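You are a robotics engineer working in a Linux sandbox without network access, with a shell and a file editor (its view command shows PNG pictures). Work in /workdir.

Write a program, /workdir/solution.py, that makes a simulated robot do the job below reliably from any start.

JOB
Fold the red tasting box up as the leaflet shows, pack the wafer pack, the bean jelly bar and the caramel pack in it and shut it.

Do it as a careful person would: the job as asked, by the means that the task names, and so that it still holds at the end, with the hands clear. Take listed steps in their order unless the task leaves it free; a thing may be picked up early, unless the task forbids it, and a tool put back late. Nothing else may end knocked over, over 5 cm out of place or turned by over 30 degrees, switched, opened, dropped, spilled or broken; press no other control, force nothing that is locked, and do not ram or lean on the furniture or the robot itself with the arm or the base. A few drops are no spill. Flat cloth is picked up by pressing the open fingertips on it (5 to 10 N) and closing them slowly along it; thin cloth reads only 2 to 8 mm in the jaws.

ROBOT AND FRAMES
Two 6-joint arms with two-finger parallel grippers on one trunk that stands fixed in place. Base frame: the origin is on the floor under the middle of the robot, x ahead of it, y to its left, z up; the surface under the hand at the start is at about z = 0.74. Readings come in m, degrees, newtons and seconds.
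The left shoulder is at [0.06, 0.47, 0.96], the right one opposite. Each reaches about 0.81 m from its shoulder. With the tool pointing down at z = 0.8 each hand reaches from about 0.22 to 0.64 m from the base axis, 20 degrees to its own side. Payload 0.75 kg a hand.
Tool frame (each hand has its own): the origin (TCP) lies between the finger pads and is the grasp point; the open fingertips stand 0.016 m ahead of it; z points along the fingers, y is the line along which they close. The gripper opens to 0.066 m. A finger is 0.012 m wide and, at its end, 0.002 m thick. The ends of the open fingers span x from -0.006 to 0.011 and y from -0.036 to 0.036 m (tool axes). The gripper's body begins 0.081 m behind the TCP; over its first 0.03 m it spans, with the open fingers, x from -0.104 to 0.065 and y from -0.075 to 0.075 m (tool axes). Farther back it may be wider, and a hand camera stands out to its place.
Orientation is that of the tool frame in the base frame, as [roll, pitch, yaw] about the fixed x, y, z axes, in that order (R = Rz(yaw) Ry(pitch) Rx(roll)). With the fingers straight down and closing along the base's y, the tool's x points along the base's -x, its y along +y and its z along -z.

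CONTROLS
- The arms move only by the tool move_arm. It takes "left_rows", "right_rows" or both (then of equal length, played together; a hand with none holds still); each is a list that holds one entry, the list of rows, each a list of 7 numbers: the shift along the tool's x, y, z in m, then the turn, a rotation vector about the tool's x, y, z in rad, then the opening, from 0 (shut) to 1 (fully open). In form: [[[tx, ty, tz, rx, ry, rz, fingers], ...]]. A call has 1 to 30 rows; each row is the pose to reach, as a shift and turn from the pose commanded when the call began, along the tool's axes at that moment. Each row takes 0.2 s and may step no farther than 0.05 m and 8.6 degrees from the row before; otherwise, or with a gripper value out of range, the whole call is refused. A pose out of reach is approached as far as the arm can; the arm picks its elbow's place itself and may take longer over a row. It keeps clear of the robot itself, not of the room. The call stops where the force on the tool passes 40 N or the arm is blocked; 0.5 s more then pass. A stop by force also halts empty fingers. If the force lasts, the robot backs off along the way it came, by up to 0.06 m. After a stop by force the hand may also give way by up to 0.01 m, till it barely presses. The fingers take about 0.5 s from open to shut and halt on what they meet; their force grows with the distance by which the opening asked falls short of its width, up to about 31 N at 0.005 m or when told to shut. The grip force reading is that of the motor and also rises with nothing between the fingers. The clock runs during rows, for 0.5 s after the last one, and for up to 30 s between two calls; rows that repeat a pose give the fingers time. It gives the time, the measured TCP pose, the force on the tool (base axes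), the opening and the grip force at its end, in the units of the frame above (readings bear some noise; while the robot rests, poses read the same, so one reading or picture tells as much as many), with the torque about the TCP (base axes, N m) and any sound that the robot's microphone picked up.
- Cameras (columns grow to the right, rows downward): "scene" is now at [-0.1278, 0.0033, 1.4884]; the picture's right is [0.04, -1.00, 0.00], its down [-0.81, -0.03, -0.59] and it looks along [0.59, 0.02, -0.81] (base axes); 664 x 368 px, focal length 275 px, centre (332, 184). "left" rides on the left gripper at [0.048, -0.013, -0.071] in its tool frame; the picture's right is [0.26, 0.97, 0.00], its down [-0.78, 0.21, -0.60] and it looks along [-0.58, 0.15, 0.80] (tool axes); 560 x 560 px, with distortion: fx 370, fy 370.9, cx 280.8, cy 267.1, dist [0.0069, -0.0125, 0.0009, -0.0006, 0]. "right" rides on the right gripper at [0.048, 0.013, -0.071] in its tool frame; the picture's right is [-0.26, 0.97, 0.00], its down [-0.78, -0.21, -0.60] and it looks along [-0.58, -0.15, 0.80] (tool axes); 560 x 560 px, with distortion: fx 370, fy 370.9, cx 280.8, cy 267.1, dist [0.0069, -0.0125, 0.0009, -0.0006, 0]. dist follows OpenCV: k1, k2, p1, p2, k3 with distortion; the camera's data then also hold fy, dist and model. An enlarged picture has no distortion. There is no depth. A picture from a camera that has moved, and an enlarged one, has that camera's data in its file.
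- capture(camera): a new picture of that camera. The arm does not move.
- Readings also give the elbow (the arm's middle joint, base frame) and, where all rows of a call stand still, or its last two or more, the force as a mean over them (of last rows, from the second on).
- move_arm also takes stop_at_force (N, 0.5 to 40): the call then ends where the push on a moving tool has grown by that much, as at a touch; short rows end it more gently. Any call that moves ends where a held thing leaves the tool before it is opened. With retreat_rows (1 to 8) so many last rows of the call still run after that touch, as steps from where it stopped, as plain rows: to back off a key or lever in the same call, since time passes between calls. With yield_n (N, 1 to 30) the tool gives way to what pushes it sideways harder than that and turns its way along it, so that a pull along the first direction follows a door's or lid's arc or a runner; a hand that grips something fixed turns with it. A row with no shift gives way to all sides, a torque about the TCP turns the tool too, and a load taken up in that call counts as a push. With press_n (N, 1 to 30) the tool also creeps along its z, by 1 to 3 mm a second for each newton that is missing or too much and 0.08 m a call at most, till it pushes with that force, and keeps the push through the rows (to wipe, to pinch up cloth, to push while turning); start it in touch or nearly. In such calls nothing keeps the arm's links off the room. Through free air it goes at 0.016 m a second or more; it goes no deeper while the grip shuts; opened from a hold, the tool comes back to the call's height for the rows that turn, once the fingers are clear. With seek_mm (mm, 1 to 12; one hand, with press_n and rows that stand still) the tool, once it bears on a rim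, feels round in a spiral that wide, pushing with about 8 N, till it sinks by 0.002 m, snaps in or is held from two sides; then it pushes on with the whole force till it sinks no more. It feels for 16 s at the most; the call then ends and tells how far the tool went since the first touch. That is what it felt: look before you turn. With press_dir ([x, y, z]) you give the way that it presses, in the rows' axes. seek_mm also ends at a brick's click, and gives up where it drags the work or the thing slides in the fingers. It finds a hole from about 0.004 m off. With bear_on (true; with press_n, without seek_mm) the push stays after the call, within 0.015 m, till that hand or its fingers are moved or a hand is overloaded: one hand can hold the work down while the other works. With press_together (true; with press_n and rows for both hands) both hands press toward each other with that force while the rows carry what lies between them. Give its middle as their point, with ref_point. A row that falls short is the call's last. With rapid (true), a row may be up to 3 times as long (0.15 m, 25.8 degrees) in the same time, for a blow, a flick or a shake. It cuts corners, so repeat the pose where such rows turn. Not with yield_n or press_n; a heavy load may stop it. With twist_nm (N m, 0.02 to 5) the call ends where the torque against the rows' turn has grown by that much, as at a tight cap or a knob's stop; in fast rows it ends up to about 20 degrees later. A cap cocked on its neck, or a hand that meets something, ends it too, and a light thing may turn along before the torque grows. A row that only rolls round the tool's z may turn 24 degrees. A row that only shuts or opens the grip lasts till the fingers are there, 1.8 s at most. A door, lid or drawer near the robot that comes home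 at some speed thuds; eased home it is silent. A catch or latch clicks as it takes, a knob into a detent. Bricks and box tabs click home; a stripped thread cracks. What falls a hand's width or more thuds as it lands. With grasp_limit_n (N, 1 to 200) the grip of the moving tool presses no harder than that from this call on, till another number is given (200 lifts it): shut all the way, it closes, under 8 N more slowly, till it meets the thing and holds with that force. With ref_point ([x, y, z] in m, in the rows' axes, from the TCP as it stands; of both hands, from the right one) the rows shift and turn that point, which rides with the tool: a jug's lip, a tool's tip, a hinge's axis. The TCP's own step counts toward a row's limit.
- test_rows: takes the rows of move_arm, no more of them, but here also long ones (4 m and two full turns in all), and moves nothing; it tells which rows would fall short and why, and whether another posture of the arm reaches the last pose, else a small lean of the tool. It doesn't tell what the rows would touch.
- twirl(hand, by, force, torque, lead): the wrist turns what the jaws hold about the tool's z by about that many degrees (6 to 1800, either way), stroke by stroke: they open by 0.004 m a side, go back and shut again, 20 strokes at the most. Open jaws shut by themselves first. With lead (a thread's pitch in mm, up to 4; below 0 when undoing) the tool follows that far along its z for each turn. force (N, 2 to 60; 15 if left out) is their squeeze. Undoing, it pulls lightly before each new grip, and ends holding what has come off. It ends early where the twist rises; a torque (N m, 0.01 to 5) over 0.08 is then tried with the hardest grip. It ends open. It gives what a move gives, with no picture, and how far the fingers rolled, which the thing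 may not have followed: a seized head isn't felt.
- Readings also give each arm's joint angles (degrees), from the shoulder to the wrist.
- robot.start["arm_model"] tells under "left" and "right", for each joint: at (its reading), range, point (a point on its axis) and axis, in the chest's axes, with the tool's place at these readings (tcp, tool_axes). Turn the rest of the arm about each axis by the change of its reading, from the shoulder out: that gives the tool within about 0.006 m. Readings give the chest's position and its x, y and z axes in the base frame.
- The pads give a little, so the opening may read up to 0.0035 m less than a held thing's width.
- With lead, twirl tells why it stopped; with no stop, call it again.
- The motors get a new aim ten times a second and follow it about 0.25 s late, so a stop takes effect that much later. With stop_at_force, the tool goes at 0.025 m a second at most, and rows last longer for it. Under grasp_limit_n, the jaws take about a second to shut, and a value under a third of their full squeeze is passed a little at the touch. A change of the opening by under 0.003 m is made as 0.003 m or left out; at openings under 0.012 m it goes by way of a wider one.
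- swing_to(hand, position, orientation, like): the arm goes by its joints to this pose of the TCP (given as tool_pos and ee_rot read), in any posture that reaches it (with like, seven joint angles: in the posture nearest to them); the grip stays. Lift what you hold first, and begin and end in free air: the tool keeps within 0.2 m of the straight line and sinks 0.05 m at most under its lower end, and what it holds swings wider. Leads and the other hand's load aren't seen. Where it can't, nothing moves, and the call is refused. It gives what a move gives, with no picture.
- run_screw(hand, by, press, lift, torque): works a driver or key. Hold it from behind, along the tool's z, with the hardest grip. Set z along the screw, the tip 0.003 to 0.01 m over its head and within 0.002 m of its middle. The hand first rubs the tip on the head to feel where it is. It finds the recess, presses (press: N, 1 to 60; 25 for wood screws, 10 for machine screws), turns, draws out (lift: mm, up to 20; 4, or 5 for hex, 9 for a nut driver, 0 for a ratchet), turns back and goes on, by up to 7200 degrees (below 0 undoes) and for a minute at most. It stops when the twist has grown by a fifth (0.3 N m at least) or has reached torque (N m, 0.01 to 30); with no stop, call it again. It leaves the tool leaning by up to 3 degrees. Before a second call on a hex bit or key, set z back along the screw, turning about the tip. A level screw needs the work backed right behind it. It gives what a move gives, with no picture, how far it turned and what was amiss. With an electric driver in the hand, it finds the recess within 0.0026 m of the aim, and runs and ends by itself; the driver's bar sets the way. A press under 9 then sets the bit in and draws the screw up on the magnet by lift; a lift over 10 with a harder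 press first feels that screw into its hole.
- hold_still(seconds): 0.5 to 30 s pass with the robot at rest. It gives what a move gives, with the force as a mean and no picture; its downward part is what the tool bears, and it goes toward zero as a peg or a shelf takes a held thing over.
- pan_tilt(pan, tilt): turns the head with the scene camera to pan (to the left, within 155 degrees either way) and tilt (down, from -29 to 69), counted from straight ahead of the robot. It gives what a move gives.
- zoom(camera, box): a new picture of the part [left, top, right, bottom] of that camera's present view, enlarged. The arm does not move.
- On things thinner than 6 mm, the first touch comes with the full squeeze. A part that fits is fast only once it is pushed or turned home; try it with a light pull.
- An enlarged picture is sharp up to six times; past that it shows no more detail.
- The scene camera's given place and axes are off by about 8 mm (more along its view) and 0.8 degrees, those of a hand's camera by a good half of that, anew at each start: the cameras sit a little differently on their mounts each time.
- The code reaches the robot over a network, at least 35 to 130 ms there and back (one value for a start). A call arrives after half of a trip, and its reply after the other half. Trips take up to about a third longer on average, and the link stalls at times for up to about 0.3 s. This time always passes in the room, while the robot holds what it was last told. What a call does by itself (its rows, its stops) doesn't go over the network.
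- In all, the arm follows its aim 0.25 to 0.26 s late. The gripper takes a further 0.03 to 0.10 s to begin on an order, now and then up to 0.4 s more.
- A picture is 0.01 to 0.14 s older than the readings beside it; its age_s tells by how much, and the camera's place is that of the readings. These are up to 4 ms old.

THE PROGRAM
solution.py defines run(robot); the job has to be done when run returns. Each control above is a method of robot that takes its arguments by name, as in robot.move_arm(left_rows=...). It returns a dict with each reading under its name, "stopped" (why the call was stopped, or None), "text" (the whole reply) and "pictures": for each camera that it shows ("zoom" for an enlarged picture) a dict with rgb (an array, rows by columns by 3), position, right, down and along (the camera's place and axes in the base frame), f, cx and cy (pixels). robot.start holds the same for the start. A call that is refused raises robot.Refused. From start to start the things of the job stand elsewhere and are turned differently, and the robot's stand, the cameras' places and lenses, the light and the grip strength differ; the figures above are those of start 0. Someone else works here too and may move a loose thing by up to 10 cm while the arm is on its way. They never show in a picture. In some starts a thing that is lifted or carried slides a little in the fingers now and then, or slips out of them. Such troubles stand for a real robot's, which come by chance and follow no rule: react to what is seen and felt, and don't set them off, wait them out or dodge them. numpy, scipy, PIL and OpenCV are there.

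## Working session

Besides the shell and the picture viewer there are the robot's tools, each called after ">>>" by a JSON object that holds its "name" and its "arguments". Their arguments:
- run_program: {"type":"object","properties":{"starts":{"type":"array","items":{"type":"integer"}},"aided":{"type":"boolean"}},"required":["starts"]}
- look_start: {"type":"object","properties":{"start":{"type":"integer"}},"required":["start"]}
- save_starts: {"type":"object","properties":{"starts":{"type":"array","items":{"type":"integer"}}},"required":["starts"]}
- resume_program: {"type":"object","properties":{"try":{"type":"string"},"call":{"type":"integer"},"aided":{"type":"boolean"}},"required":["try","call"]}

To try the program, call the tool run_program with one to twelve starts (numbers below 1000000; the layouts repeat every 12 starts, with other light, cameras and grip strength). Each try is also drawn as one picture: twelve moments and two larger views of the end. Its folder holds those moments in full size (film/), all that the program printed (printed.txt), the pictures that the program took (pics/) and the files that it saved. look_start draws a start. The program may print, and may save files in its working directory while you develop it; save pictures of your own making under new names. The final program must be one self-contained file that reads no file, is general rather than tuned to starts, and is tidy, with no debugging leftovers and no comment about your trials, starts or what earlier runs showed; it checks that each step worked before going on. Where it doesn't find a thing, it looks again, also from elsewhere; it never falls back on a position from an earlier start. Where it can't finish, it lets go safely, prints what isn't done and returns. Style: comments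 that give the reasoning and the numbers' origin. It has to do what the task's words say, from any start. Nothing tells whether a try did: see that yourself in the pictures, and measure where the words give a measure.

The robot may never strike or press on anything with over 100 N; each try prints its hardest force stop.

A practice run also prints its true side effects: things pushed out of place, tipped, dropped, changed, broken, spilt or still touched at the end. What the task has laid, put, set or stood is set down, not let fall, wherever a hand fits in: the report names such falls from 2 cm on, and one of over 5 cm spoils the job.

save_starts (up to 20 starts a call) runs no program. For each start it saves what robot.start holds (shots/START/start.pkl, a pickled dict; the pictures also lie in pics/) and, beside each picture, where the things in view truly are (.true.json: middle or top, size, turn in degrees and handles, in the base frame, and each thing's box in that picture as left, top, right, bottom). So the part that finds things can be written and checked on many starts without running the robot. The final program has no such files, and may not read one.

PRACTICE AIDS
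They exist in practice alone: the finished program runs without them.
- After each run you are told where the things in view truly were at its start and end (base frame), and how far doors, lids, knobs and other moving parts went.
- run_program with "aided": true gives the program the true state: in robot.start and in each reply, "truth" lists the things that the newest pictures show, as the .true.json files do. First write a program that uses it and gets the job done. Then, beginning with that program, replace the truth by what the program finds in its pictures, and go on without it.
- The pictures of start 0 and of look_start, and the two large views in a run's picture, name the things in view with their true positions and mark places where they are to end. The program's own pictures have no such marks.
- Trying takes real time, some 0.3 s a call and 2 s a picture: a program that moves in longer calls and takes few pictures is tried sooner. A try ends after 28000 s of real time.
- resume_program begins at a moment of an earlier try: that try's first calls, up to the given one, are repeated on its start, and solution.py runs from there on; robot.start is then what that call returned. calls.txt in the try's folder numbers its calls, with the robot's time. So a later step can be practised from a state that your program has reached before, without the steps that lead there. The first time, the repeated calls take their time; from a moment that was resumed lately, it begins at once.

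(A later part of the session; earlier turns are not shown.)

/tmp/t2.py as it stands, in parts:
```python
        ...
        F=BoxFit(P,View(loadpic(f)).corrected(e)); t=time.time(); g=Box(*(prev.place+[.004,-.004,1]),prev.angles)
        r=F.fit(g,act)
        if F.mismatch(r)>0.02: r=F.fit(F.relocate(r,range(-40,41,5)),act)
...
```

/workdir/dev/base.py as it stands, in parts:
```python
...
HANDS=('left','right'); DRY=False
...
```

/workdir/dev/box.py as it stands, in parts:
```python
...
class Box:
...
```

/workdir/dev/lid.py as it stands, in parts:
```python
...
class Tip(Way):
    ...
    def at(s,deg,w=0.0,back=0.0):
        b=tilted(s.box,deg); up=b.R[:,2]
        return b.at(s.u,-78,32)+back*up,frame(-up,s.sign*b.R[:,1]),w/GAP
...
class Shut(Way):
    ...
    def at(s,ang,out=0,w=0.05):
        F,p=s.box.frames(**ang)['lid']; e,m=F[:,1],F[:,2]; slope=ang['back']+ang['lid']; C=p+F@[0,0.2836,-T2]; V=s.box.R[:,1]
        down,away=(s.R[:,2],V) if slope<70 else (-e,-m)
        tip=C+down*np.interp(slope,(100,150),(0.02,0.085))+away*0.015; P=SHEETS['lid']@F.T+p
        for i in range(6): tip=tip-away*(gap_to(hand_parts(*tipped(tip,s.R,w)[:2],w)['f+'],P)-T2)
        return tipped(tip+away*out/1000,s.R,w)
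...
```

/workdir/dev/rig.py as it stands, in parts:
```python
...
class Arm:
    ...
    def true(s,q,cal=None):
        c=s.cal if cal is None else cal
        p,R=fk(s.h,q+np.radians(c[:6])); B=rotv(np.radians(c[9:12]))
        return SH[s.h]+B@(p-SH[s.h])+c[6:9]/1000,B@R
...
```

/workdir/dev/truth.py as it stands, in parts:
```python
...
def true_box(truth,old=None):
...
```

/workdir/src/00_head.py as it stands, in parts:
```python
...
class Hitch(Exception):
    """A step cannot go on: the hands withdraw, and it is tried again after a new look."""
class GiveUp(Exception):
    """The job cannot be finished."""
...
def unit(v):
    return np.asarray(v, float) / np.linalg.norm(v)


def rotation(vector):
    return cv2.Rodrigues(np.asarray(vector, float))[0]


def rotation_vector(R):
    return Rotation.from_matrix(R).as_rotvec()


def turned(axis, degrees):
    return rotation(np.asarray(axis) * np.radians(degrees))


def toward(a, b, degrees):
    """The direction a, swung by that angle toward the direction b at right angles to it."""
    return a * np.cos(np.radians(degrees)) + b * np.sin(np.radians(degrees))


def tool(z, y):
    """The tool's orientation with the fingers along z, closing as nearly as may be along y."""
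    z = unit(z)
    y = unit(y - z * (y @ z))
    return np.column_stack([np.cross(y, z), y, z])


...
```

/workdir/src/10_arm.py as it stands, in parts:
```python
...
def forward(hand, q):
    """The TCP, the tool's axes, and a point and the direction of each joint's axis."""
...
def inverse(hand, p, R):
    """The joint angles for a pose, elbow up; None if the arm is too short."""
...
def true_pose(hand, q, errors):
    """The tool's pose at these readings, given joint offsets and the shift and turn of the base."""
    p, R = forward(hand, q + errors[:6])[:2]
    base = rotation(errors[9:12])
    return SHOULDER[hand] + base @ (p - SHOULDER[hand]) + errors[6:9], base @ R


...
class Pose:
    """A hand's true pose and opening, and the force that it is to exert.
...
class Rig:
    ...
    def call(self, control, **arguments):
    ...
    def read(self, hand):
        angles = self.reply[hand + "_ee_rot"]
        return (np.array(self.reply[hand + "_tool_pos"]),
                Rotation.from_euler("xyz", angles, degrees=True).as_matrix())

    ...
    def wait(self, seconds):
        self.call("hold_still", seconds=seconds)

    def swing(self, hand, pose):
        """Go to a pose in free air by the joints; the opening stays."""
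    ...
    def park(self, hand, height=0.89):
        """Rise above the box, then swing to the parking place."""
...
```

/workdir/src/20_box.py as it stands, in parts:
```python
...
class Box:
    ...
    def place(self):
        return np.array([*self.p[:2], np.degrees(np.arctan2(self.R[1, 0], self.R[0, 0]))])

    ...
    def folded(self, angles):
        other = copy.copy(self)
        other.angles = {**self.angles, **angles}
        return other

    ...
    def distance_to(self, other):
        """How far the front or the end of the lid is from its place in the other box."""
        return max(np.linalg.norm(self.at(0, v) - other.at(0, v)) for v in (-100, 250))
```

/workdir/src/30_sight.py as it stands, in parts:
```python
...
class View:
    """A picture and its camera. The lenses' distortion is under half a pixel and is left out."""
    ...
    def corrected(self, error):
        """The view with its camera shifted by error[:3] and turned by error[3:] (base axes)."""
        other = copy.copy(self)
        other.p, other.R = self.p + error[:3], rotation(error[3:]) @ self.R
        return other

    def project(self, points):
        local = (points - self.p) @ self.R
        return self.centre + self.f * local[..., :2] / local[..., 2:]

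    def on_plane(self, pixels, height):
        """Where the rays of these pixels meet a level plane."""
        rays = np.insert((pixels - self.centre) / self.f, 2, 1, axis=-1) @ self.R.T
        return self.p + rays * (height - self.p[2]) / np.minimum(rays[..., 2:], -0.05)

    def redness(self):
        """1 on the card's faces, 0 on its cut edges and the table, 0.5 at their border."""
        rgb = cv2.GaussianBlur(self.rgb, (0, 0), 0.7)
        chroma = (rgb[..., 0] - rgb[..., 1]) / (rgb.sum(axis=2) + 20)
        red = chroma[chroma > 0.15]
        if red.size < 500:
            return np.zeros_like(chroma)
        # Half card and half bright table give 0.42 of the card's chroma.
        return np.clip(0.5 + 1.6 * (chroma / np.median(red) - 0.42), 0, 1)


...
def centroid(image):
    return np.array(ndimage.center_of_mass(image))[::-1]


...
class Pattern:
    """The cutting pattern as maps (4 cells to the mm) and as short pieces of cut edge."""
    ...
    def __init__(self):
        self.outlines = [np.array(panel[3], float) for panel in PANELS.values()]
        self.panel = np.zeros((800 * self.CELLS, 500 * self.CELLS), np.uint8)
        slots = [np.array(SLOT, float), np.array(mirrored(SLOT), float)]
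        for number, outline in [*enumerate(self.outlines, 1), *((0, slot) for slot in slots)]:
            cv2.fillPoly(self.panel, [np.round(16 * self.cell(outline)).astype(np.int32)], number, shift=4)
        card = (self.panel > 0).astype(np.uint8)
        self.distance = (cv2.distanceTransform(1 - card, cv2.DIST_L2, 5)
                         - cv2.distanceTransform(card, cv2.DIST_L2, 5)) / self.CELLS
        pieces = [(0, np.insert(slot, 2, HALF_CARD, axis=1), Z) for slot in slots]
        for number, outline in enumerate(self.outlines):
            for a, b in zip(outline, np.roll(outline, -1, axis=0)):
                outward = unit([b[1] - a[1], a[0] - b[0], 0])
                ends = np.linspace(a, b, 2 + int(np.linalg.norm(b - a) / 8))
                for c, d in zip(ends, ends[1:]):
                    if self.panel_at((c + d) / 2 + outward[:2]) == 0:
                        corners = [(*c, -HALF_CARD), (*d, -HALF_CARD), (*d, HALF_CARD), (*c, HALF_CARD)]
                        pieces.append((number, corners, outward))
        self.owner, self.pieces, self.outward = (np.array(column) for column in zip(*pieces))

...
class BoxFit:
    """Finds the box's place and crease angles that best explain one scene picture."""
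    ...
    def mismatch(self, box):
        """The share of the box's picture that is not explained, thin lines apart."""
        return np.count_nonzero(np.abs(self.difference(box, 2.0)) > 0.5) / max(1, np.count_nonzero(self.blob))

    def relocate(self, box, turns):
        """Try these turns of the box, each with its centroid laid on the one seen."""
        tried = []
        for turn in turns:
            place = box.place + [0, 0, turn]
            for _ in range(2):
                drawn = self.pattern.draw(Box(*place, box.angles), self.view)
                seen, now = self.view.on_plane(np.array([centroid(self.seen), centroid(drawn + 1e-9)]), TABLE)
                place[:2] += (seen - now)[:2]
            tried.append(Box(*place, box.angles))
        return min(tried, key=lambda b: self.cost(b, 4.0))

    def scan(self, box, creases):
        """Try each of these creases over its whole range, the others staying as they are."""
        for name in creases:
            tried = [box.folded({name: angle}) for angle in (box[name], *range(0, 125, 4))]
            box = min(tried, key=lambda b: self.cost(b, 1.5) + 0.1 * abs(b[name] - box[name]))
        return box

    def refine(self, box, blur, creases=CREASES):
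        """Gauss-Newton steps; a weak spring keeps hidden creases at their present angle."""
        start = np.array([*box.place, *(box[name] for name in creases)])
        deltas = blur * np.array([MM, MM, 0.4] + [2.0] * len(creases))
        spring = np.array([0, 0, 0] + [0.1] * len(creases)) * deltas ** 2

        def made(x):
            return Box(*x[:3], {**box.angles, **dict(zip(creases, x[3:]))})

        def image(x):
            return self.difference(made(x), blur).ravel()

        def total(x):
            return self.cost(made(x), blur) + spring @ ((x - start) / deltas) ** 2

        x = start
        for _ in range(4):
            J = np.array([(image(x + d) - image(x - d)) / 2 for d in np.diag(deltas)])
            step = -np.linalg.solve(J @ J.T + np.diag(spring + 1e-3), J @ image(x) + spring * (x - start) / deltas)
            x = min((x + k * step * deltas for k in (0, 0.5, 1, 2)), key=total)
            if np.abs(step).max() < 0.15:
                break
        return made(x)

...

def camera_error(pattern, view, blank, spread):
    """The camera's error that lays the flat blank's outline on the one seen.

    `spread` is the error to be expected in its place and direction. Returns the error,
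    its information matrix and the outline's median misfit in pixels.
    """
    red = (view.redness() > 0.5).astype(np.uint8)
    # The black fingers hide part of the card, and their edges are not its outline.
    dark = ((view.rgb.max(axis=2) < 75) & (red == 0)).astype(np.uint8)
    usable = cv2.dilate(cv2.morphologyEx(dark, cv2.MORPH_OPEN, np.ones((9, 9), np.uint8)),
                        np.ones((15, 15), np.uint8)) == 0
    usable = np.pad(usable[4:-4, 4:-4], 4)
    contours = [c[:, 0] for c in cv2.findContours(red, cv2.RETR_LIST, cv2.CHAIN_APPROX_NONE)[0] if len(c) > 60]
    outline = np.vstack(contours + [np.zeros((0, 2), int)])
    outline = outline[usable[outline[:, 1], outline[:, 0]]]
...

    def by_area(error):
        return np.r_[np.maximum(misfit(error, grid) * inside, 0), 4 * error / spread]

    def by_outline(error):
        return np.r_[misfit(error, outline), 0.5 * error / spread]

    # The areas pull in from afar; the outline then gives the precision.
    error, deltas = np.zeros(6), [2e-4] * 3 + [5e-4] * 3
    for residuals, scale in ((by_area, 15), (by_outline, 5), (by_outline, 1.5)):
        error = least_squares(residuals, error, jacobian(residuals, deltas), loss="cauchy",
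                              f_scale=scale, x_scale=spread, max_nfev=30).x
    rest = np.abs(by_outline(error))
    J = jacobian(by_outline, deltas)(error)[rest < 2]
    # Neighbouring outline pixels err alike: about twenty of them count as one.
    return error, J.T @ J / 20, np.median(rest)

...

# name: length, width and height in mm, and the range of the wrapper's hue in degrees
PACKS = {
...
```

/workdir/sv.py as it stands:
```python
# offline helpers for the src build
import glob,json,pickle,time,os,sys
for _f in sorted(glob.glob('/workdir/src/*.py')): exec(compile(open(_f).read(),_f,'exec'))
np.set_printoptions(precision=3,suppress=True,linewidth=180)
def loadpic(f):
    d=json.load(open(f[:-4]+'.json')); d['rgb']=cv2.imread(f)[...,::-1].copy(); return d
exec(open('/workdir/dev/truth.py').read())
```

```bash
cd /workdir/src; python3 - <<'E'
s=open('30_sight.py').read()
s=s.replace('''        rgb = cv2.GaussianBlur(self.rgb, (0, 0), 0.7)
        chroma = (rgb[..., 0] - rgb[..., 1]) / (rgb.sum(axis=2) + 20)''','''        chroma = (self.rgb[..., 0] - self.rgb[..., 1]) / (self.rgb.sum(axis=2) + 20)''')
s=s.replace('''        # Half card and half bright table give 0.42 of the card's chroma.
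        return np.clip(0.5 + 1.6 * (chroma / np.median(red) - 0.42), 0, 1)''','''        # Half card and half bright table give 0.45 of the card's chroma.
        return np.interp(chroma / np.median(red), (0.05, 0.45, 0.9), (0, 0.5, 1)).astype(np.float32)''')
s=s.replace('''corners = [(*c, -HALF_CARD), (*d, -HALF_CARD), (*d, HALF_CARD), (*c, HALF_CARD)]''','''# The red of the faces bleeds over half of the edge's thickness.
                        corners = [(*c, -0.7), (*d, -0.7), (*d, 0.7), (*c, 0.7)]''')
s=s.replace('''        """Try each of these creases over its whole range, the others staying as they are."""
        for name in creases:
            tried = [box.folded({name: angle}) for angle in (box[name], *range(0, 125, 4))]
            box = min(tried, key=lambda b: self.cost(b, 1.5) + 0.1 * abs(b[name] - box[name]))
        return box
''','''        """Try each of these creases over its whole range, the others staying as they are.

        A panel can show nearly the same outline at two angles, so the best three
        valleys are each searched to the bottom, and the one expected gets a head start.
        """
        for name in creases:
            def cost(angle, blur=1.0):
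                return self.cost(box.folded({name: angle}), blur) + 0.3 * abs(angle - box[name])
            angles = np.arange(-4, 125, 4)
            costs = np.array([cost(angle, 2.0) for angle in angles])
            valleys = [i for i in np.argsort(costs) if costs[i] <= costs[max(0, i - 1):i + 2].min()][:3]
            close = [box[name]] + [angles[i] + k for i in valleys for k in range(-3, 4)]
            box = box.folded({name: float(min(close, key=cost))})
        return box
''')
s=s.replace('''        for _ in range(2):
            guess = self.refine(self.scan(guess, creases), 2.5, creases)
        return self.refine(guess, 1.0)''','''        box = self.refine(guess, 4.0, [])
        for blur in (2.5, 1.0):
            box = self.refine(self.scan(box, creases), blur)
        return box''')
s=s.replace("spring = np.array([0, 0, 0] + [0.1] * len(creases)) * deltas ** 2","spring = np.array([0, 0, 0] + [0.1] * len(creases)) * deltas ** 2")
s=s.replace('''    red = (view.redness() > 0.5).astype(np.uint8)''','''    red = (cv2.GaussianBlur(view.redness(), (0, 0), 0.8) > 0.5).astype(np.uint8)''')
s=s[:s.index('# name: length, width')]+'''# name: length, width and height in mm; the wrapper's range of hue and its least saturation
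PACKS = {
    "wafer pack": ((125, 46, 21), (38, 62, 0.48)),
    "bean jelly bar": ((110, 34, 20), (80, 155, 0.30)),
    "caramel pack": ((85, 44, 19), (195, 240, 0.30)),
}


def pack_colour(view, name):
    hue, saturation, value = cv2.split(cv2.cvtColor(view.rgb, cv2.COLOR_RGB2HSV))
    low, high, least = PACKS[name][1]
    return (hue > low) & (hue < high) & (saturation > least) & (value > 30)


@dataclass
class Pack:
    """A pack: the middle of its underside, the turn of its length, and its size as it lies."""
    foot: np.ndarray
    yaw: float
    size: np.ndarray
    misfit: float = 0.0

    @property
    def along(self):
        return toward(X, Y, self.yaw)

    def corners(self):
        unit_box = np.array([(x, y, z) for x in (-0.5, 0.5) for y in (-0.5, 0.5) for z in (0, 1)])
        return self.foot + (unit_box * self.size) @ turned(Z, self.yaw).T


def fit_pack(view, pixels, size, height):
    """The block of this size, lying at this height, whose picture has these pixels' hull."""
    directions = np.array([toward(X, Y, a)[:2] for a in range(0, 360, 10)]).T
    reach = (pixels @ directions).max(axis=0)
    points = view.on_plane(pixels, height + size[2] / 2)[:, :2]
    along = np.linalg.eigh(np.cov(points.T))[1][:, 1]
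    per_pixel = np.linalg.norm(view.p - [*points[0], height]) / view.f[0] / MM

    def made(x):
        return Pack(np.array([x[0] * MM, x[1] * MM, height]), x[2], size)

    def residuals(x):
        # x[3] is how much of the border the colour test takes away.
        drawn = (view.project(made(x).corners()) @ directions).max(axis=0)
        return np.r_[(drawn - reach) * per_pixel - x[3], 3 * (x[3] - 0.5 * per_pixel)]

    start = [*points.mean(axis=0) / MM, np.degrees(np.arctan2(along[1], along[0])), 0]
    result = least_squares(residuals, start, loss="soft_l1", f_scale=0.7)
    return replace(made(result.x), misfit=np.abs(result.fun).mean())


def packs_in(view, name, height):
    """Each patch of this pack's colour, fitted as the pack lying flat or on its side."""
    length, width, thickness = np.array(PACKS[name][0]) * MM
    pixel = np.linalg.norm(view.p - view.on_plane(np.array(view.rgb.shape[1::-1]) / 2, height)) / view.f[0]
    # Thin lines of the same hue go; the patches that the print leaves are joined.
    mask = pack_colour(view, name).astype(np.uint8)
    mask = cv2.morphologyEx(mask, cv2.MORPH_OPEN, np.ones((2 + int(0.0015 / pixel),) * 2, np.uint8)) & mask
    joined = cv2.dilate(mask, np.ones((1 + int(0.008 / pixel),) * 2, np.uint8))
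    count, labels = cv2.connectedComponents(joined)
    found = []
    for label in range(1, count):
        pixels = np.argwhere((labels == label) & (mask > 0))[:, ::-1].astype(float)
        if 0.12 < len(pixels) * pixel ** 2 / (length * width) < 2.5:
            found += [fit_pack(view, pixels, np.array(size), height)
                      for size in ((length, width, thickness), (length, thickness, width))]
    return found


class Eye:
    """The scene camera, turned once toward the work and then left alone."""

    def __init__(self, rig):
        self.rig, self.pattern, self.error = rig, Pattern(), np.zeros(6)
        line = np.array([0.42, 0.08, TABLE]) - rig.robot.start["pictures"]["scene"]["position"]
        rig.call("pan_tilt", pan=float(np.degrees(np.arctan2(line[1], line[0]))),
                 tilt=float(np.degrees(np.arctan2(-line[2], np.hypot(*line[:2])))))
        self.whole = View(rig.call("capture", camera="scene")["pictures"]["scene"])

    def zoom(self, point, half_width):
        whole = self.whole.corrected(self.error)
        size = np.array(whole.rgb.shape[1::-1])
        half = size * min(0.5, half_width * whole.f[0] / ((point - whole.p) @ whole.R[:, 2]) / size[0])
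        middle = np.clip(whole.project(point), half, size - half)
        return self.window([*(middle - half).tolist(), *(middle + half).tolist()])

    def window(self, corners):
        view = View(self.rig.call("zoom", camera="scene", box=corners)["pictures"]["zoom"])
        view.corners = corners
        return view.corrected(self.error)

    def overview(self):
        """All of the table that the hands can reach."""
        return self.zoom(np.array([0.46, 0.08, TABLE]), 0.62)

    def find_blank(self):
        fit = BoxFit(self.pattern, self.overview())
        if np.count_nonzero(fit.blob) < 2000:
            raise Hitch("the blank is not in sight")
        blank = Box(*fit.view.on_plane(centroid(fit.seen), TABLE)[:2], 0)
        blank = fit.refine(fit.relocate(blank, range(-180, 180, 10)), 3.0, [])
        fit = BoxFit(self.pattern, self.zoom(blank.at(0, 70), 0.36))
        blank = fit.refine(blank, 2.0, [])
        if fit.mismatch(blank) > 0.05:
            raise Hitch("the red thing in sight is not the flat blank")
        return blank

    def calibrate(self, blank):
        """Correct the camera so that it sees the flat blank where it is known to be."""
        view = self.zoom(blank.at(0, 70), 0.34)
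        error = camera_error(self.pattern, view, blank, (0.010, np.radians(0.8)))[0]
        self.error = np.r_[self.error[:3] + error[:3], rotation_vector(rotation(error[3:]) @ rotation(self.error[3:]))]

    def measure(self, guesses, creases):
        """The box as it is now. It is near one of the guesses, but for these creases."""
        for _ in range(3):
            aimed = guesses[0]
            self.last = self.zoom(aimed.at(0, 70, 20), 0.34)
            fit = BoxFit(self.pattern, self.last)
            if np.count_nonzero(fit.blob) < 2000:
                fit = BoxFit(self.pattern, self.overview())
                if np.count_nonzero(fit.blob) < 500:
                    raise GiveUp("the box is no longer in sight")
            box = min((fit.fit(guess, creases) for guess in guesses), key=fit.cost)
            if fit.mismatch(box) > 0.01:
                moved = [fit.fit(fit.relocate(guess, range(-60, 61, 6)), creases) for guess in guesses]
                box = min(box, *moved, key=fit.cost)
            if fit.mismatch(box) > 0.01:
                box = min(box, fit.fit(box, CREASES), key=fit.cost)
            if box.distance_to(aimed) < 0.05:
                break
            guesses = [box]
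        return box

    def has_moved(self, before, colour):
        """Whether a thing's colour now shows where it did not. The hands can only hide some."""
        then, now = colour(before), colour(self.window(before.corners))
        new = now & ~ndimage.binary_dilation(ndimage.binary_closing(then, iterations=4) | then, iterations=4)
        return np.count_nonzero(ndimage.binary_opening(new, iterations=1)) > 120

    def find_pack(self, name, height=TABLE):
        """The pack on the part of the table that is in reach, or None."""
        def in_reach(pack):
            return (pack.foot[0] > 0.2 and pack.foot[1] > -0.45
                    and min(np.linalg.norm((pack.foot - s)[:2]) for s in SHOULDER.values()) < 0.85)
        rough = [pack for pack in packs_in(self.overview(), name, height) if in_reach(pack)]
        for guess in sorted(rough, key=lambda pack: pack.misfit)[:3]:
            pack = self.find_pack_near(name, guess.foot)
            if pack:
                return pack
        return None

    def find_pack_near(self, name, foot):
        self.last = self.zoom(foot, 0.2)
        near = [pack for pack in packs_in(self.last, name, foot[2])
                if pack.misfit < 3.5 and np.linalg.norm(pack.foot - foot) < 0.08]
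        return min(near, key=lambda pack: pack.misfit, default=None)


'''
open('30_sight.py','w').write(s)
E
cat > 40_calib.py <<'E'
# ---------------------------------------------------------------- calibrating the arms

@dataclass
class Sighting:
    """A hand camera's picture of the flat blank: the pose read, and the camera's error."""
    hand: str
    read: tuple
    camera: np.ndarray
    error: np.ndarray
    information: np.ndarray


def sighting_postures(hand, blank, count=12):
    """Varied postures over the work in which the hand's camera faces the blank."""
    side = 1 if hand == "left" else -1
    chance, postures = np.random.default_rng(1), []
    for _ in range(40000):
        q = np.radians(chance.uniform([20, -10, 40, -70, 25, -165], [75, 55, 120, 70, 100, 165]))
        q[0] *= -side
        p, R, points, _ = forward(hand, q)
        # High over the packs, and short of the leaflet that stands behind the work.
        if not (0.85 < p[2] < 0.96 and R[2, 2] < -0.75 and 0.27 < p[0] and max(p[0], points[3, 0]) < 0.48):
            continue
        # The camera's place, and the middle of what it sees past the fingers.
        lens, sight = p + R @ [0.048, -0.013 * side, -0.071], R @ unit([-0.36, 0.1 * side, 0.93])
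        u, v, _ = blank.R.T @ (lens + sight * (TABLE - lens[2]) / min(sight[2], -0.1) - blank.p)
        if sight[2] < -0.7 and abs(u) < 0.09 and -0.13 < v < 0.25:
            postures.append(q)
            if len(postures) == count:
                break
    return sorted(postures, key=lambda q: q[5])


def take_sightings(rig, pattern, hand, blank):
    sightings = []
    for q in sighting_postures(hand, blank):
        try:
            rig.swing(hand, Pose(*forward(hand, q)[:2], FULL_GAP))
        except Hitch:
            continue
        rig.wait(0.5)
        view = View(rig.call("capture", camera=hand)["pictures"][hand])
        error, information, misfit = camera_error(pattern, view, blank, (0.02, np.radians(4)))
        if misfit < 1.2:
            sightings.append(Sighting(hand, rig.read(hand), view.p, error, information))
    rig.park(hand)
    return sightings


def fit_arms(sightings):
    """Each arm's errors, and the shift and turn of the room as the scene camera saw it.

    An arm has six joint offsets and a shift and turn each of its base and of its
    camera's mount. Also returns the sightings' median misfit in metres.
    """
    degree = np.radians(1)
    spread = np.r_[np.tile(np.repeat([3 * degree, 3 * degree, 0.003, 0.5 * degree, 0.004, 0.5 * degree], 3), 2),
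                   0.015, 0.015, 1.5 * degree]
    # What this model of the arm leaves unexplained: about 0.6 mm and 0.15 degrees.
    floor = np.diag(np.repeat([0.0006, 0.15 * degree], 3) ** 2)
    weights = [np.linalg.cholesky(np.linalg.inv(np.linalg.inv(s.information) + floor)).T for s in sightings]
    joints = [inverse(s.hand, *s.read) for s in sightings]

    def misfits(x):
        x, rows = x * spread, []
        room = rotation(Z * x[38])
        for s, q in zip(sightings, joints):
            errors = x[:18] if s.hand == "left" else x[18:36]
            p, R = true_pose(s.hand, q, errors)
            camera = p + R @ (s.read[1].T @ (s.camera - s.read[0]) + errors[12:15])
            turn = R @ rotation(errors[15:18]) @ s.read[1].T
            seen = ROOM_PIVOT + room @ (s.camera + s.error[:3] - ROOM_PIVOT) + [x[36], x[37], 0]
            rows.append(np.r_[camera - seen, rotation_vector(turn @ (room @ rotation(s.error[3:])).T)])
        return np.array(rows)

    def residuals(x):
        return np.r_[np.einsum("nij,nj->ni", weights, misfits(x)).ravel(), x]

    x = least_squares(residuals, np.zeros(39), loss="soft_l1", f_scale=1.5).x
    misfit, x = np.median(np.linalg.norm(misfits(x)[:, :3], axis=1)), x * spread
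    return {"left": x[:12], "right": x[18:30]}, x[36:], misfit


ROOM_PIVOT = np.array([0.42, 0.08, 0.0])


def calibrate(rig, eye):
    """Calibrate both arms and the scene camera on the flat blank, and return the blank."""
    blank = eye.find_blank()
    eye.calibrate(blank)
    sightings = []
    for hand in HANDS:
        for _ in range(3):
            blank = eye.measure([blank], [])
            blank = Box(*blank.place)
            taken = take_sightings(rig, eye.pattern, hand, blank)
            # They are worth nothing if someone has moved the blank in the meantime.
            if len(taken) >= 7 and eye.measure([blank], []).distance_to(blank) < 0.002:
                sightings += taken
                break
        else:
            raise Hitch(f"the {hand} hand's camera does not find the blank")
    errors, (dx, dy, turn), misfit = fit_arms(sightings)
    if misfit > 0.004:
        raise Hitch("the hands' pictures of the blank disagree")
    for hand, arm in rig.arms.items():
        arm.errors = errors[hand]
    middle = ROOM_PIVOT + rotation(Z * turn) @ (blank.p - ROOM_PIVOT) + [dx, dy, 0]
    blank = Box(*middle[:2], blank.place[2] + np.degrees(turn))
    eye.calibrate(blank)
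    return blank


E
cd ..; python3 /tmp/t2.py | awk '{ if (NF>12) print }' | cut -c1-150
cat > /tmp/t5.py <<'E'
exec(open('/workdir/sv.py').read())
P=Pattern()
for st in (0,5,11):
    tb=true_box(json.load(open(f'shots/{st}/pics/000_scene.true.json'))['things']); blank=Box(*(tb.place+[0.01,-0.015,1]))
    log=pickle.load(open(f'runs/004_start{st}/log.pkl','rb')); caps=[i for i,l in enumerate(log) if l[1]=='capture']; fs=sorted(glob.glob(f'runs/004_start{st}/pics/*_[lr]*.png'))[2:]; S=[]; t=time.time(); ms=[]
    for f,i in zip(fs,caps):
        h=f.split('_')[-1][:-4]; r=log[i-1][3]; v=View(loadpic(f)); e,H,m=camera_error(P,v,blank,(0.02,np.radians(4))); ms.append(m)
        if m<1.2: S.append(Sighting(h,(np.array(r[h+'_tool_pos']),Rotation.from_euler('xyz',r[h+'_ee_rot'],degrees=True).as_matrix()),v.p,e,H))
    print(st,len(S),np.round(ms,1),time.time()-t); t=time.time()
    res=[]
    for sub in (S,S[::2],S[1::2]):
        E,W,m=fit_arms(sub); mid=ROOM_PIVOT+rotation(Z*W[2])@(blank.p-ROOM_PIVOT)+[*W[:2],0]; nb=Box(*mid[:2],blank.place[2]+np.degrees(W[2]))
        o=[]
        for h in HANDS:
            A=Arm(h); A.errors=E[h]
            for R in (tool(-Z,X),tool(-Z,-X),tool(Y*(1 if h=='right' else -1)*.6-Z,Y)):
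                q=inverse(h,np.array([.37,0.02,.77]),R); o.append(nb.R.T@(true_pose(h,q,E[h])[0]-nb.p))
        res.append(np.array(o)*1000); print('  misfit %.1f'%(m*1000),'world',(nb.place-tb.place)*[1000,1000,1],'dev',np.abs(res[-1]-res[0]).max(1).round(1),'t%.1f'%(time.time()-t))
E
python3 /tmp/t5.py
```

```text
033 068 [] d [0.953 0.372 0.184] nb0>-3 nf0>-4 mm 0.000 cost 160/479 t0.7
034 120 ['F'] d [-0.275  0.104 -0.13 ]  mm 0.000 cost 132/203 t0.8
034 138 ['nb'] d [0.821 0.289 0.127] in0>3 mm 0.000 cost 130/253 t0.9
034 155 ['F', 'fb'] d [0.539 0.027 0.002]  mm 0.000 cost 123/179 t1.1
034 172 ['N', 'nf'] d [ 0.144 -0.244  0.01 ]  mm 0.000 cost 94/135 t1.1
035 128 [] d [-0.122  0.14  -0.101] nb0>-4 nf0>-4 mm 0.000 cost 124/534 t0.7
035 139 [] d [ 0.365 -0.041  0.196]  mm 0.000 cost 144/224 t0.7
035 179 ['fb'] d [ 0.717 -0.073  0.152]  mm 0.000 cost 117/206 t0.7
036 221 [] d [ 0.483 -0.06   0.124]  mm 0.000 cost 132/165 t0.6
036 241 ['fr', 'rim', 'in'] d [ 0.504 -0.137  0.062]  mm 0.000 cost 138/257 t1.5
036 262 ['N', 'F', 'nf', 'ff', 'fr', 'rim'] d [-0.031 -0.064  0.18 ] fr64>69 rim32>14 in12>8 mm 0.002 cost 486/237 t2.0
039 180 [] d [0.372 0.188 0.087] nb0>-4 nf0>-4 mm 0.000 cost 125/352 t0.7
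039 208 ['F', 'fb', 'ff'] d [-0.053  0.142 -0.069] F87>-10 fb-12>12 ff-12>12 mm 0.001 cost 253/198 t1.2
040 266 [] d [ 1.651 -0.118  0.406] ff0>-13 in0>3 mm 0.000 cost 112/974 t0.7
040 276 [] d [ 0.269 -0.517  0.187] ff0>-13 in0>3 mm 0.000 cost 123/583 t0.8
040 296 ['ff'] d [ 0.176 -0.37   0.067]  mm 0.000 cost 131/177 t0.9
040 315 ['fr', 'rim', 'in'] d [0.644 0.362 0.082] rim11>15 in11>8 mm 0.000 cost 150/217 t1.3
040 336 ['fr', 'rim', 'in'] d [ 1.064 -0.486  0.307] ff87>83 rim55>64 in32>20 mm 0.000 cost 154/317 t1.3
042 324 [] d [0.626 0.446 0.121] N87>83 mm 0.000 cost 162/663 t0.7
042 351 ['fr', 'rim', 'in'] d [ 0.453  0.476 -0.082] nf90>85 ff90>85 rim81>94 in98>22 mm 0.000 cost 100/117 t1.4
046 406 ['nw', 'fw', 'fl'] d [ 0.801 -0.266  0.155]  mm 0.000 cost 135/212 t1.4
047 413 [] d [0.919 0.077 0.15 ]  mm 0.000 cost 129/219 t0.6
047 457 ['nw', 'fw', 'fl'] d [1.136 0.157 0.188] rim81>78 nw94>61 mm 0.000 cost 225/332 t1.6
047 474 ['bk'] d [ 1.865 -2.936 -1.04 ] nb87>81 fb87>81 nf90>95 fr90>98 in98>112 bk41>27 lid-1>14 nw89>108 fw92>89 fl103>82 mm 0.001 cost 1202/255 t1.
050 483 [] d [ 0.827 -0.181  0.402]  mm 0.000 cost 171/286 t0.6
050 512 ['bk', 'lid'] d [  1.903 -85.502  -0.161] nf90>85 bk86>47 lid52>45 nw89>106 fw92>108 fl103>113 mm 0.003 cost 614/29862 t1.3
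051 448 [] d [1.156 0.246 0.181] rim81>78 mm 0.000 cost 124/278 t0.6
051 465 ['bk'] d [ 1.895 -4.122 -0.96 ] nb87>82 fb87>81 nf90>85 fr90>94 rim81>76 bk42>28 lid-0>15 nw89>102 fw92>89 fl69>85 mm 0.001 cost 889/212 t1.0
051 503 ['bk', 'lid', 'fl'] d [ 1.253 -0.896  0.009] F90>93 nb89>98 fb89>82 nf90>80 ff90>85 lid94>101 nw89>92 fl86>55 mm 0.093 cost 2905/3061 t2.7
0 30 [ 0.7  0.7  0.9  0.5  0.5  0.5  0.6  0.5  0.7  0.8  0.7  0.5  0.6  0.6  0.7 20.1  0.6  0.6  0.6  0.6  2.7 21.4  0.6  0.8  0.8 32.8 15.5  0.8 24.2  0.5  0.6  0.5  0.5  0.5  0.5
  0.7] 7.278039932250977
  misfit 1.4 world [-2.576 -0.239 -0.585] dev [0. 0. 0. 0. 0. 0.] t1.9
  misfit 1.4 world [-0.995  0.34  -0.74 ] dev [0.7 0.7 0.9 0.7 0.7 0.7] t3.0
  misfit 1.3 world [-5.127 -0.636 -0.58 ] dev [1.2 1.2 1.2 2.4 2.4 2.2] t4.0
5 27 [ 0.8  0.7  1.4  0.7  0.9  0.8  0.6  0.7  0.8  1.3  1.2  0.6  0.8  0.7  8.5 17.8  0.7  0.7  0.4  0.6  0.7  0.6  0.7  2.   0.7  0.9 18.   0.6  0.6  0.8  0.7 10.4  0.9  0.5  0.7
 11.7] 6.294243335723877
  misfit 1.0 world [3.301 3.983 0.284] dev [0. 0. 0. 0. 0. 0.] t1.4
  misfit 0.6 world [4.293 3.139 0.076] dev [1.7 1.7 1.8 0.7 0.7 0.6] t2.3
  misfit 1.0 world [3.192 5.025 0.384] dev [1.  1.  0.9 0.3 0.3 0.3] t3.1
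11 27 [ 0.6  2.9  0.8  0.7  0.6  0.7  0.5  0.8 22.6 21.4 14.6  0.6  5.1  9.4  0.5  0.7 30.6  0.8  0.5  0.5  0.9 13.4  0.7  0.7  0.8  0.7  0.8  0.6  1.   0.7  0.8  1.2  0.6  0.5  0.6
  0.9] 6.608174562454224
  misfit 1.0 world [ 7.501 -1.192 -0.505] dev [0. 0. 0. 0. 0. 0.] t1.6
  misfit 0.9 world [ 6.007 -1.733 -0.406] dev [0.9 0.9 1.  0.4 0.4 0.4] t2.5
  misfit 0.8 world [ 8.333 -0.441 -0.618] dev [0.9 0.9 0.9 0.3 0.3 0.2] t3.3
```

```bash
cd /workdir/src; python3 - <<'E'
s=open('30_sight.py').read()
s=s.replace('''        box = self.refine(guess, 4.0, [])
        for blur in (2.5, 1.0):
            box = self.refine(self.scan(box, creases), blur)
        return box''','''        nearest = self.refine(self.refine(self.refine(guess, 4.0, creases), 2.0), 1.0)
        if not creases:
            return nearest
        tried = [nearest]
        for box in (guess, nearest):
            box = self.refine(self.scan(box, creases), 2.5, creases)
            tried.append(self.refine(self.refine(self.scan(box, creases), 2.0), 1.0))
        return min(tried, key=self.cost)''')
s=s.replace('''def camera_error(pattern, view, blank, spread):
    """The camera's error that lays the flat blank's outline on the one seen.

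    `spread` is the error to be expected in its place and direction. Returns the error,
    its information matrix and the outline's median misfit in pixels.
    """''','''def camera_error(pattern, view, blank, spread, expected=(0,) * 6):
    """The camera's error that lays the flat blank's outline on the one seen.

    `spread` is how far its place and direction may be from those expected. Returns the
    error, its information matrix and the outline's median misfit in pixels.
    """''')
s=s.replace("4 * error / spread]","4 * (error - expected) / spread]").replace("0.5 * error / spread]","0.5 * (error - expected) / spread]")
s=s.replace("error, deltas = np.zeros(6), [2e-4]","error, deltas = np.array(expected, float), [2e-4]")
open('30_sight.py','w').write(s)
E
cat > 40_calib.py <<'E'
# ---------------------------------------------------------------- calibrating the arms

ROOM_PIVOT = np.array([0.42, 0.08, 0.0])    # the middle of the work; the room is turned about it


class Sighting:
    """A hand camera's picture of the flat blank, with the pose that the arm read."""

    def __init__(self, hand, read, view, blank):
        self.hand, self.read, self.view, self.blank = hand, read, view, blank
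        self.q = inverse(hand, *read)

    def match(self, pattern, spread, expected=(0,) * 6):
        self.error, information, misfit = camera_error(pattern, self.view, self.blank, spread, expected)
        self.good = misfit < 1.3
        # The model of the arm leaves about 0.6 mm and 0.15 degrees unexplained.
        floor = np.diag(np.repeat([0.0006, np.radians(0.15)], 3) ** 2)
        self.weight = np.zeros((6, 6))
        if self.good:
            self.weight = np.linalg.cholesky(np.linalg.inv(np.linalg.inv(information) + floor)).T

    def predicted(self, errors, room):
        """The camera's error that these errors of the arm and of the room would cause."""
        p, R = true_pose(self.hand, self.q, errors)
        lens = p + R @ (self.read[1].T @ (self.view.p - self.read[0]) + errors[12:15])
        back = rotation(-Z * room[2])
        lens = ROOM_PIVOT + back @ (lens - ROOM_PIVOT - [room[0], room[1], 0])
        return np.r_[lens - self.view.p, rotation_vector(back @ R @ rotation(errors[15:]) @ self.read[1].T)]


def sighting_postures(hand, blank, count=15):
    """Varied postures over the work in which the hand's camera faces the blank."""
    side = 1 if hand == "left" else -1
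    chance, postures = np.random.default_rng(1), []
    for _ in range(40000):
        q = np.radians(chance.uniform([20, -10, 40, -70, 25, -165], [75, 55, 120, 70, 100, 165]))
        q[0] *= -side
        p, R, points, _ = forward(hand, q)
        # High over the packs, and short of the leaflet that stands behind the work.
        if not (0.85 < p[2] < 0.96 and R[2, 2] < -0.75 and 0.27 < p[0] and max(p[0], points[3, 0]) < 0.48):
            continue
        # The camera's place, and the middle of what it sees past the fingers.
        lens, sight = p + R @ [0.048, -0.013 * side, -0.071], R @ unit([-0.36, 0.1 * side, 0.93])
        u, v, _ = blank.R.T @ (lens + sight * (TABLE - lens[2]) / min(sight[2], -0.1) - blank.p)
        if sight[2] < -0.7 and abs(u) < 0.09 and -0.13 < v < 0.25:
            postures.append(q)
            if len(postures) == count:
                break
    return sorted(postures, key=lambda q: q[5])


def take_sightings(rig, hand, blank):
    sightings = []
    for q in sighting_postures(hand, blank):
        try:
            rig.swing(hand, Pose(*forward(hand, q)[:2], FULL_GAP))
        except Hitch:
            continue
        rig.wait(0.5)
        view = View(rig.call("capture", camera=hand)["pictures"][hand])
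        sightings.append(Sighting(hand, rig.read(hand), view, blank))
    rig.park(hand)
    return sightings


def fit_arms(sightings):
    """Each arm's errors, and the shift and turn that the scene camera's room needs.

    An arm has six joint offsets, and a shift and a turn each of its base and of its
    camera's mount. Their spreads are those of the errors that this robot is said to have.
    """
    degree = np.radians(1)
    arm = np.repeat([3 * degree, 3 * degree, 0.003, 0.5 * degree, 0.004, 0.5 * degree], 3)
    spread = np.r_[arm, arm, 0.015, 0.015, 1.5 * degree]

    def parts(x):
        x = x * spread
        return {"left": x[:18], "right": x[18:36]}, x[36:]

    def residuals(x):
        errors, room = parts(x)
        return np.concatenate([s.weight @ (s.predicted(errors[s.hand], room) - s.error)
                               for s in sightings if s.good] + [x])

    return parts(least_squares(residuals, np.zeros(len(spread)), loss="soft_l1", f_scale=1.5).x)


def calibrate(rig, eye):
    """Calibrate both arms and the scene camera on the flat blank, and return the blank."""
    blank = eye.find_blank()
    eye.calibrate(blank)
    sightings = []
    for hand in HANDS:
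        for _ in range(3):
            taken = take_sightings(rig, hand, blank)
            # They are worth nothing if someone has moved the blank in the meantime.
            now = Box(*eye.measure([blank], []).place)
            if now.distance_to(blank) < 0.003:
                sightings += taken
                break
            blank = now
    # The first fit tells where to look in the pictures that were too far off to match.
    for sighting in sightings:
        sighting.match(eye.pattern, (0.02, np.radians(4)))
    errors, room = fit_arms(sightings)
    for sighting in sightings:
        sighting.match(eye.pattern, (0.005, np.radians(1)), sighting.predicted(errors[sighting.hand], room))
    errors, room = fit_arms(sightings)
    for hand in HANDS:
        misfits = [np.linalg.norm((s.predicted(errors[hand], room) - s.error)[:3])
                   for s in sightings if s.good and s.hand == hand]
        if len(misfits) < 7 or np.median(misfits) > 0.004:
            raise Hitch(f"the {hand} hand's pictures do not match the blank")
    for hand, arm in rig.arms.items():
        arm.errors = errors[hand]
    middle = ROOM_PIVOT + rotation(Z * room[2]) @ (blank.p - ROOM_PIVOT) + [room[0], room[1], 0]
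    blank = Box(*middle[:2], blank.place[2] + np.degrees(room[2]))
    eye.calibrate(blank)
    return blank


E
cd ..; sed -i 's/r=F.fit(g,act)$/r=min(F.fit(g,act),F.fit(g.folded({n:tb[n]+6 for n in act}),act),key=F.cost)/' /tmp/t2.py; python3 /tmp/t2.py | awk '{ if (NF>12) print }' | grep '>' | cut -c1-150
cat > /tmp/t5.py <<'E'
exec(open('/workdir/sv.py').read())
P=Pattern()
for st in (0,5,11):
    tb=true_box(json.load(open(f'shots/{st}/pics/000_scene.true.json'))['things']); blank=Box(*(tb.place+[0.01,-0.015,1]))
    log=pickle.load(open(f'runs/004_start{st}/log.pkl','rb')); caps=[i for i,l in enumerate(log) if l[1]=='capture']; fs=sorted(glob.glob(f'runs/004_start{st}/pics/*_[lr]*.png'))[2:]; S=[]; t=time.time(); ms=[]
    for f,i in zip(fs,caps):
        h=f.split('_')[-1][:-4]; r=log[i-1][3]; s=Sighting(h,(np.array(r[h+'_tool_pos']),Rotation.from_euler('xyz',r[h+'_ee_rot'],degrees=True).as_matrix()),View(loadpic(f)),blank); s.match(P,(0.02,np.radians(4))); S.append(s)
    E,W=fit_arms(S); n1=sum(s.good for s in S)
    for s in S: s.match(P,(0.005,np.radians(1)),s.predicted(E[s.hand],W))
    print(st,n1,sum(s.good for s in S),time.time()-t); t=time.time()
    res=[]
    for sub in (S,S[::2],S[1::2]):
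        E,W=fit_arms(sub); mid=ROOM_PIVOT+rotation(Z*W[2])@(blank.p-ROOM_PIVOT)+[*W[:2],0]; nb=Box(*mid[:2],blank.place[2]+np.degrees(W[2]))
        o=[]; m=np.median([np.linalg.norm((s.predicted(E[s.hand],W)-s.error)[:3]) for s in S if s.good])
        for h in HANDS:
            for R in (tool(-Z,X),tool(-Z,-X),tool(Y*(1 if h=='right' else -1)*.6-Z,Y)):
                q=inverse(h,np.array([.37,0.02,.77]),R); o.append(nb.R.T@(true_pose(h,q,E[h])[0]-nb.p))
        res.append(np.array(o)*1000); print('  misfit %.1f'%(m*1000),'world',(nb.place-tb.place)*[1000,1000,1],'dev',np.abs(res[-1]-res[0]).max(1).round(1),'t%.1f'%(time.time()-t))
t=time.time(); print([len(sighting_postures(h,Box(x,y,w))) for h in HANDS for x,y,w in((.473,0,2),(.42,.09,32),(.374,.03,0),(.452,.1,0))],time.time()-t)
E
python3 /tmp/t5.py
```

```text
033 068 [] d [0.964 0.282 0.182] nb0>-3 nf0>-4 rim0>-3 mm 0.000 cost 149/479 t1.3
034 172 ['N', 'nf'] d [-0.114 -0.23  -0.002] F54>51 in0>3 mm 0.000 cost 91/135 t5.9
035 128 [] d [-0.335  0.135 -0.129] nb0>-3 nf0>-4 mm 0.000 cost 130/534 t1.3
035 179 ['fb'] d [ 0.715 -0.08   0.158] in0>3 mm 0.000 cost 114/206 t4.7
035 198 ['nf'] d [0.636 0.101 0.167] rim-0>3 mm 0.000 cost 114/202 t4.8
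036 262 ['N', 'F', 'nf', 'ff', 'fr', 'rim'] d [0.336 0.283 0.125] in12>9 mm 0.000 cost 119/237 t9.6
039 180 [] d [0.464 0.203 0.1  ] nb0>-4 nf0>-5 in0>3 mm 0.000 cost 129/352 t1.3
040 266 [] d [ 1.598 -0.128  0.398] ff0>-13 in0>3 mm 0.000 cost 112/974 t1.3
040 276 [] d [ 0.301 -0.48   0.165] ff0>-13 mm 0.000 cost 122/583 t1.4
040 296 ['ff'] d [ 0.285 -0.303  0.062] in0>3 mm 0.000 cost 125/177 t4.7
040 336 ['fr', 'rim', 'in'] d [ 1.085 -0.175  0.264] ff87>84 rim55>60 in32>27 mm 0.000 cost 126/317 t7.1
042 324 [] d [0.63  0.516 0.12 ] N87>83 mm 0.000 cost 150/663 t1.5
042 351 ['fr', 'rim', 'in'] d [0.545 0.185 0.047] nf90>82 ff90>83 rim81>114 in98>3 mm 0.000 cost 113/117 t7.5
050 512 ['bk', 'lid'] d [  2.521 -84.184   0.058] bk86>42 fl103>108 mm 0.000 cost 121/29862 t6.4
051 503 ['bk', 'lid', 'fl'] d [1.073 0.678 0.168] F90>92 nb89>86 fb89>86 fl86>92 mm 0.094 cost 2902/3061 t9.3
0 30 30 14.621174812316895
  misfit 1.5 world [-2.772 -0.139 -0.574] dev [0. 0. 0. 0. 0. 0.] t1.7
  misfit 1.5 world [-3.663  0.024 -0.438] dev [0.9 0.9 0.9 0.6 0.6 0.7] t2.8
  misfit 1.8 world [-2.801 -0.384 -0.901] dev [1.3 1.3 1.5 2.6 2.6 2.4] t3.7
5 29 29 12.83596134185791
  misfit 1.1 world [3.595 3.848 0.304] dev [0. 0. 0. 0. 0. 0.] t1.4
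  misfit 1.2 world [3.52  4.493 0.21 ] dev [1.2 1.2 1.1 0.5 0.5 0.5] t2.2
  misfit 1.3 world [3.355 2.812 0.3  ] dev [0.9 0.9 0.6 0.7 0.7 0.6] t2.9
11 28 31 13.053059577941895
  misfit 1.2 world [ 7.874 -1.944 -0.613] dev [0. 0. 0. 0. 0. 0.] t1.7
  misfit 1.3 world [ 7.514 -0.993 -0.533] dev [1.  1.  1.3 0.1 0.1 0.4] t2.6
  misfit 1.8 world [ 7.41  -3.127 -0.465] dev [1.4 1.4 1.6 0.9 0.9 0.7] t3.4
[15, 15, 15, 15, 15, 15, 15, 15] 0.6188066005706787
```

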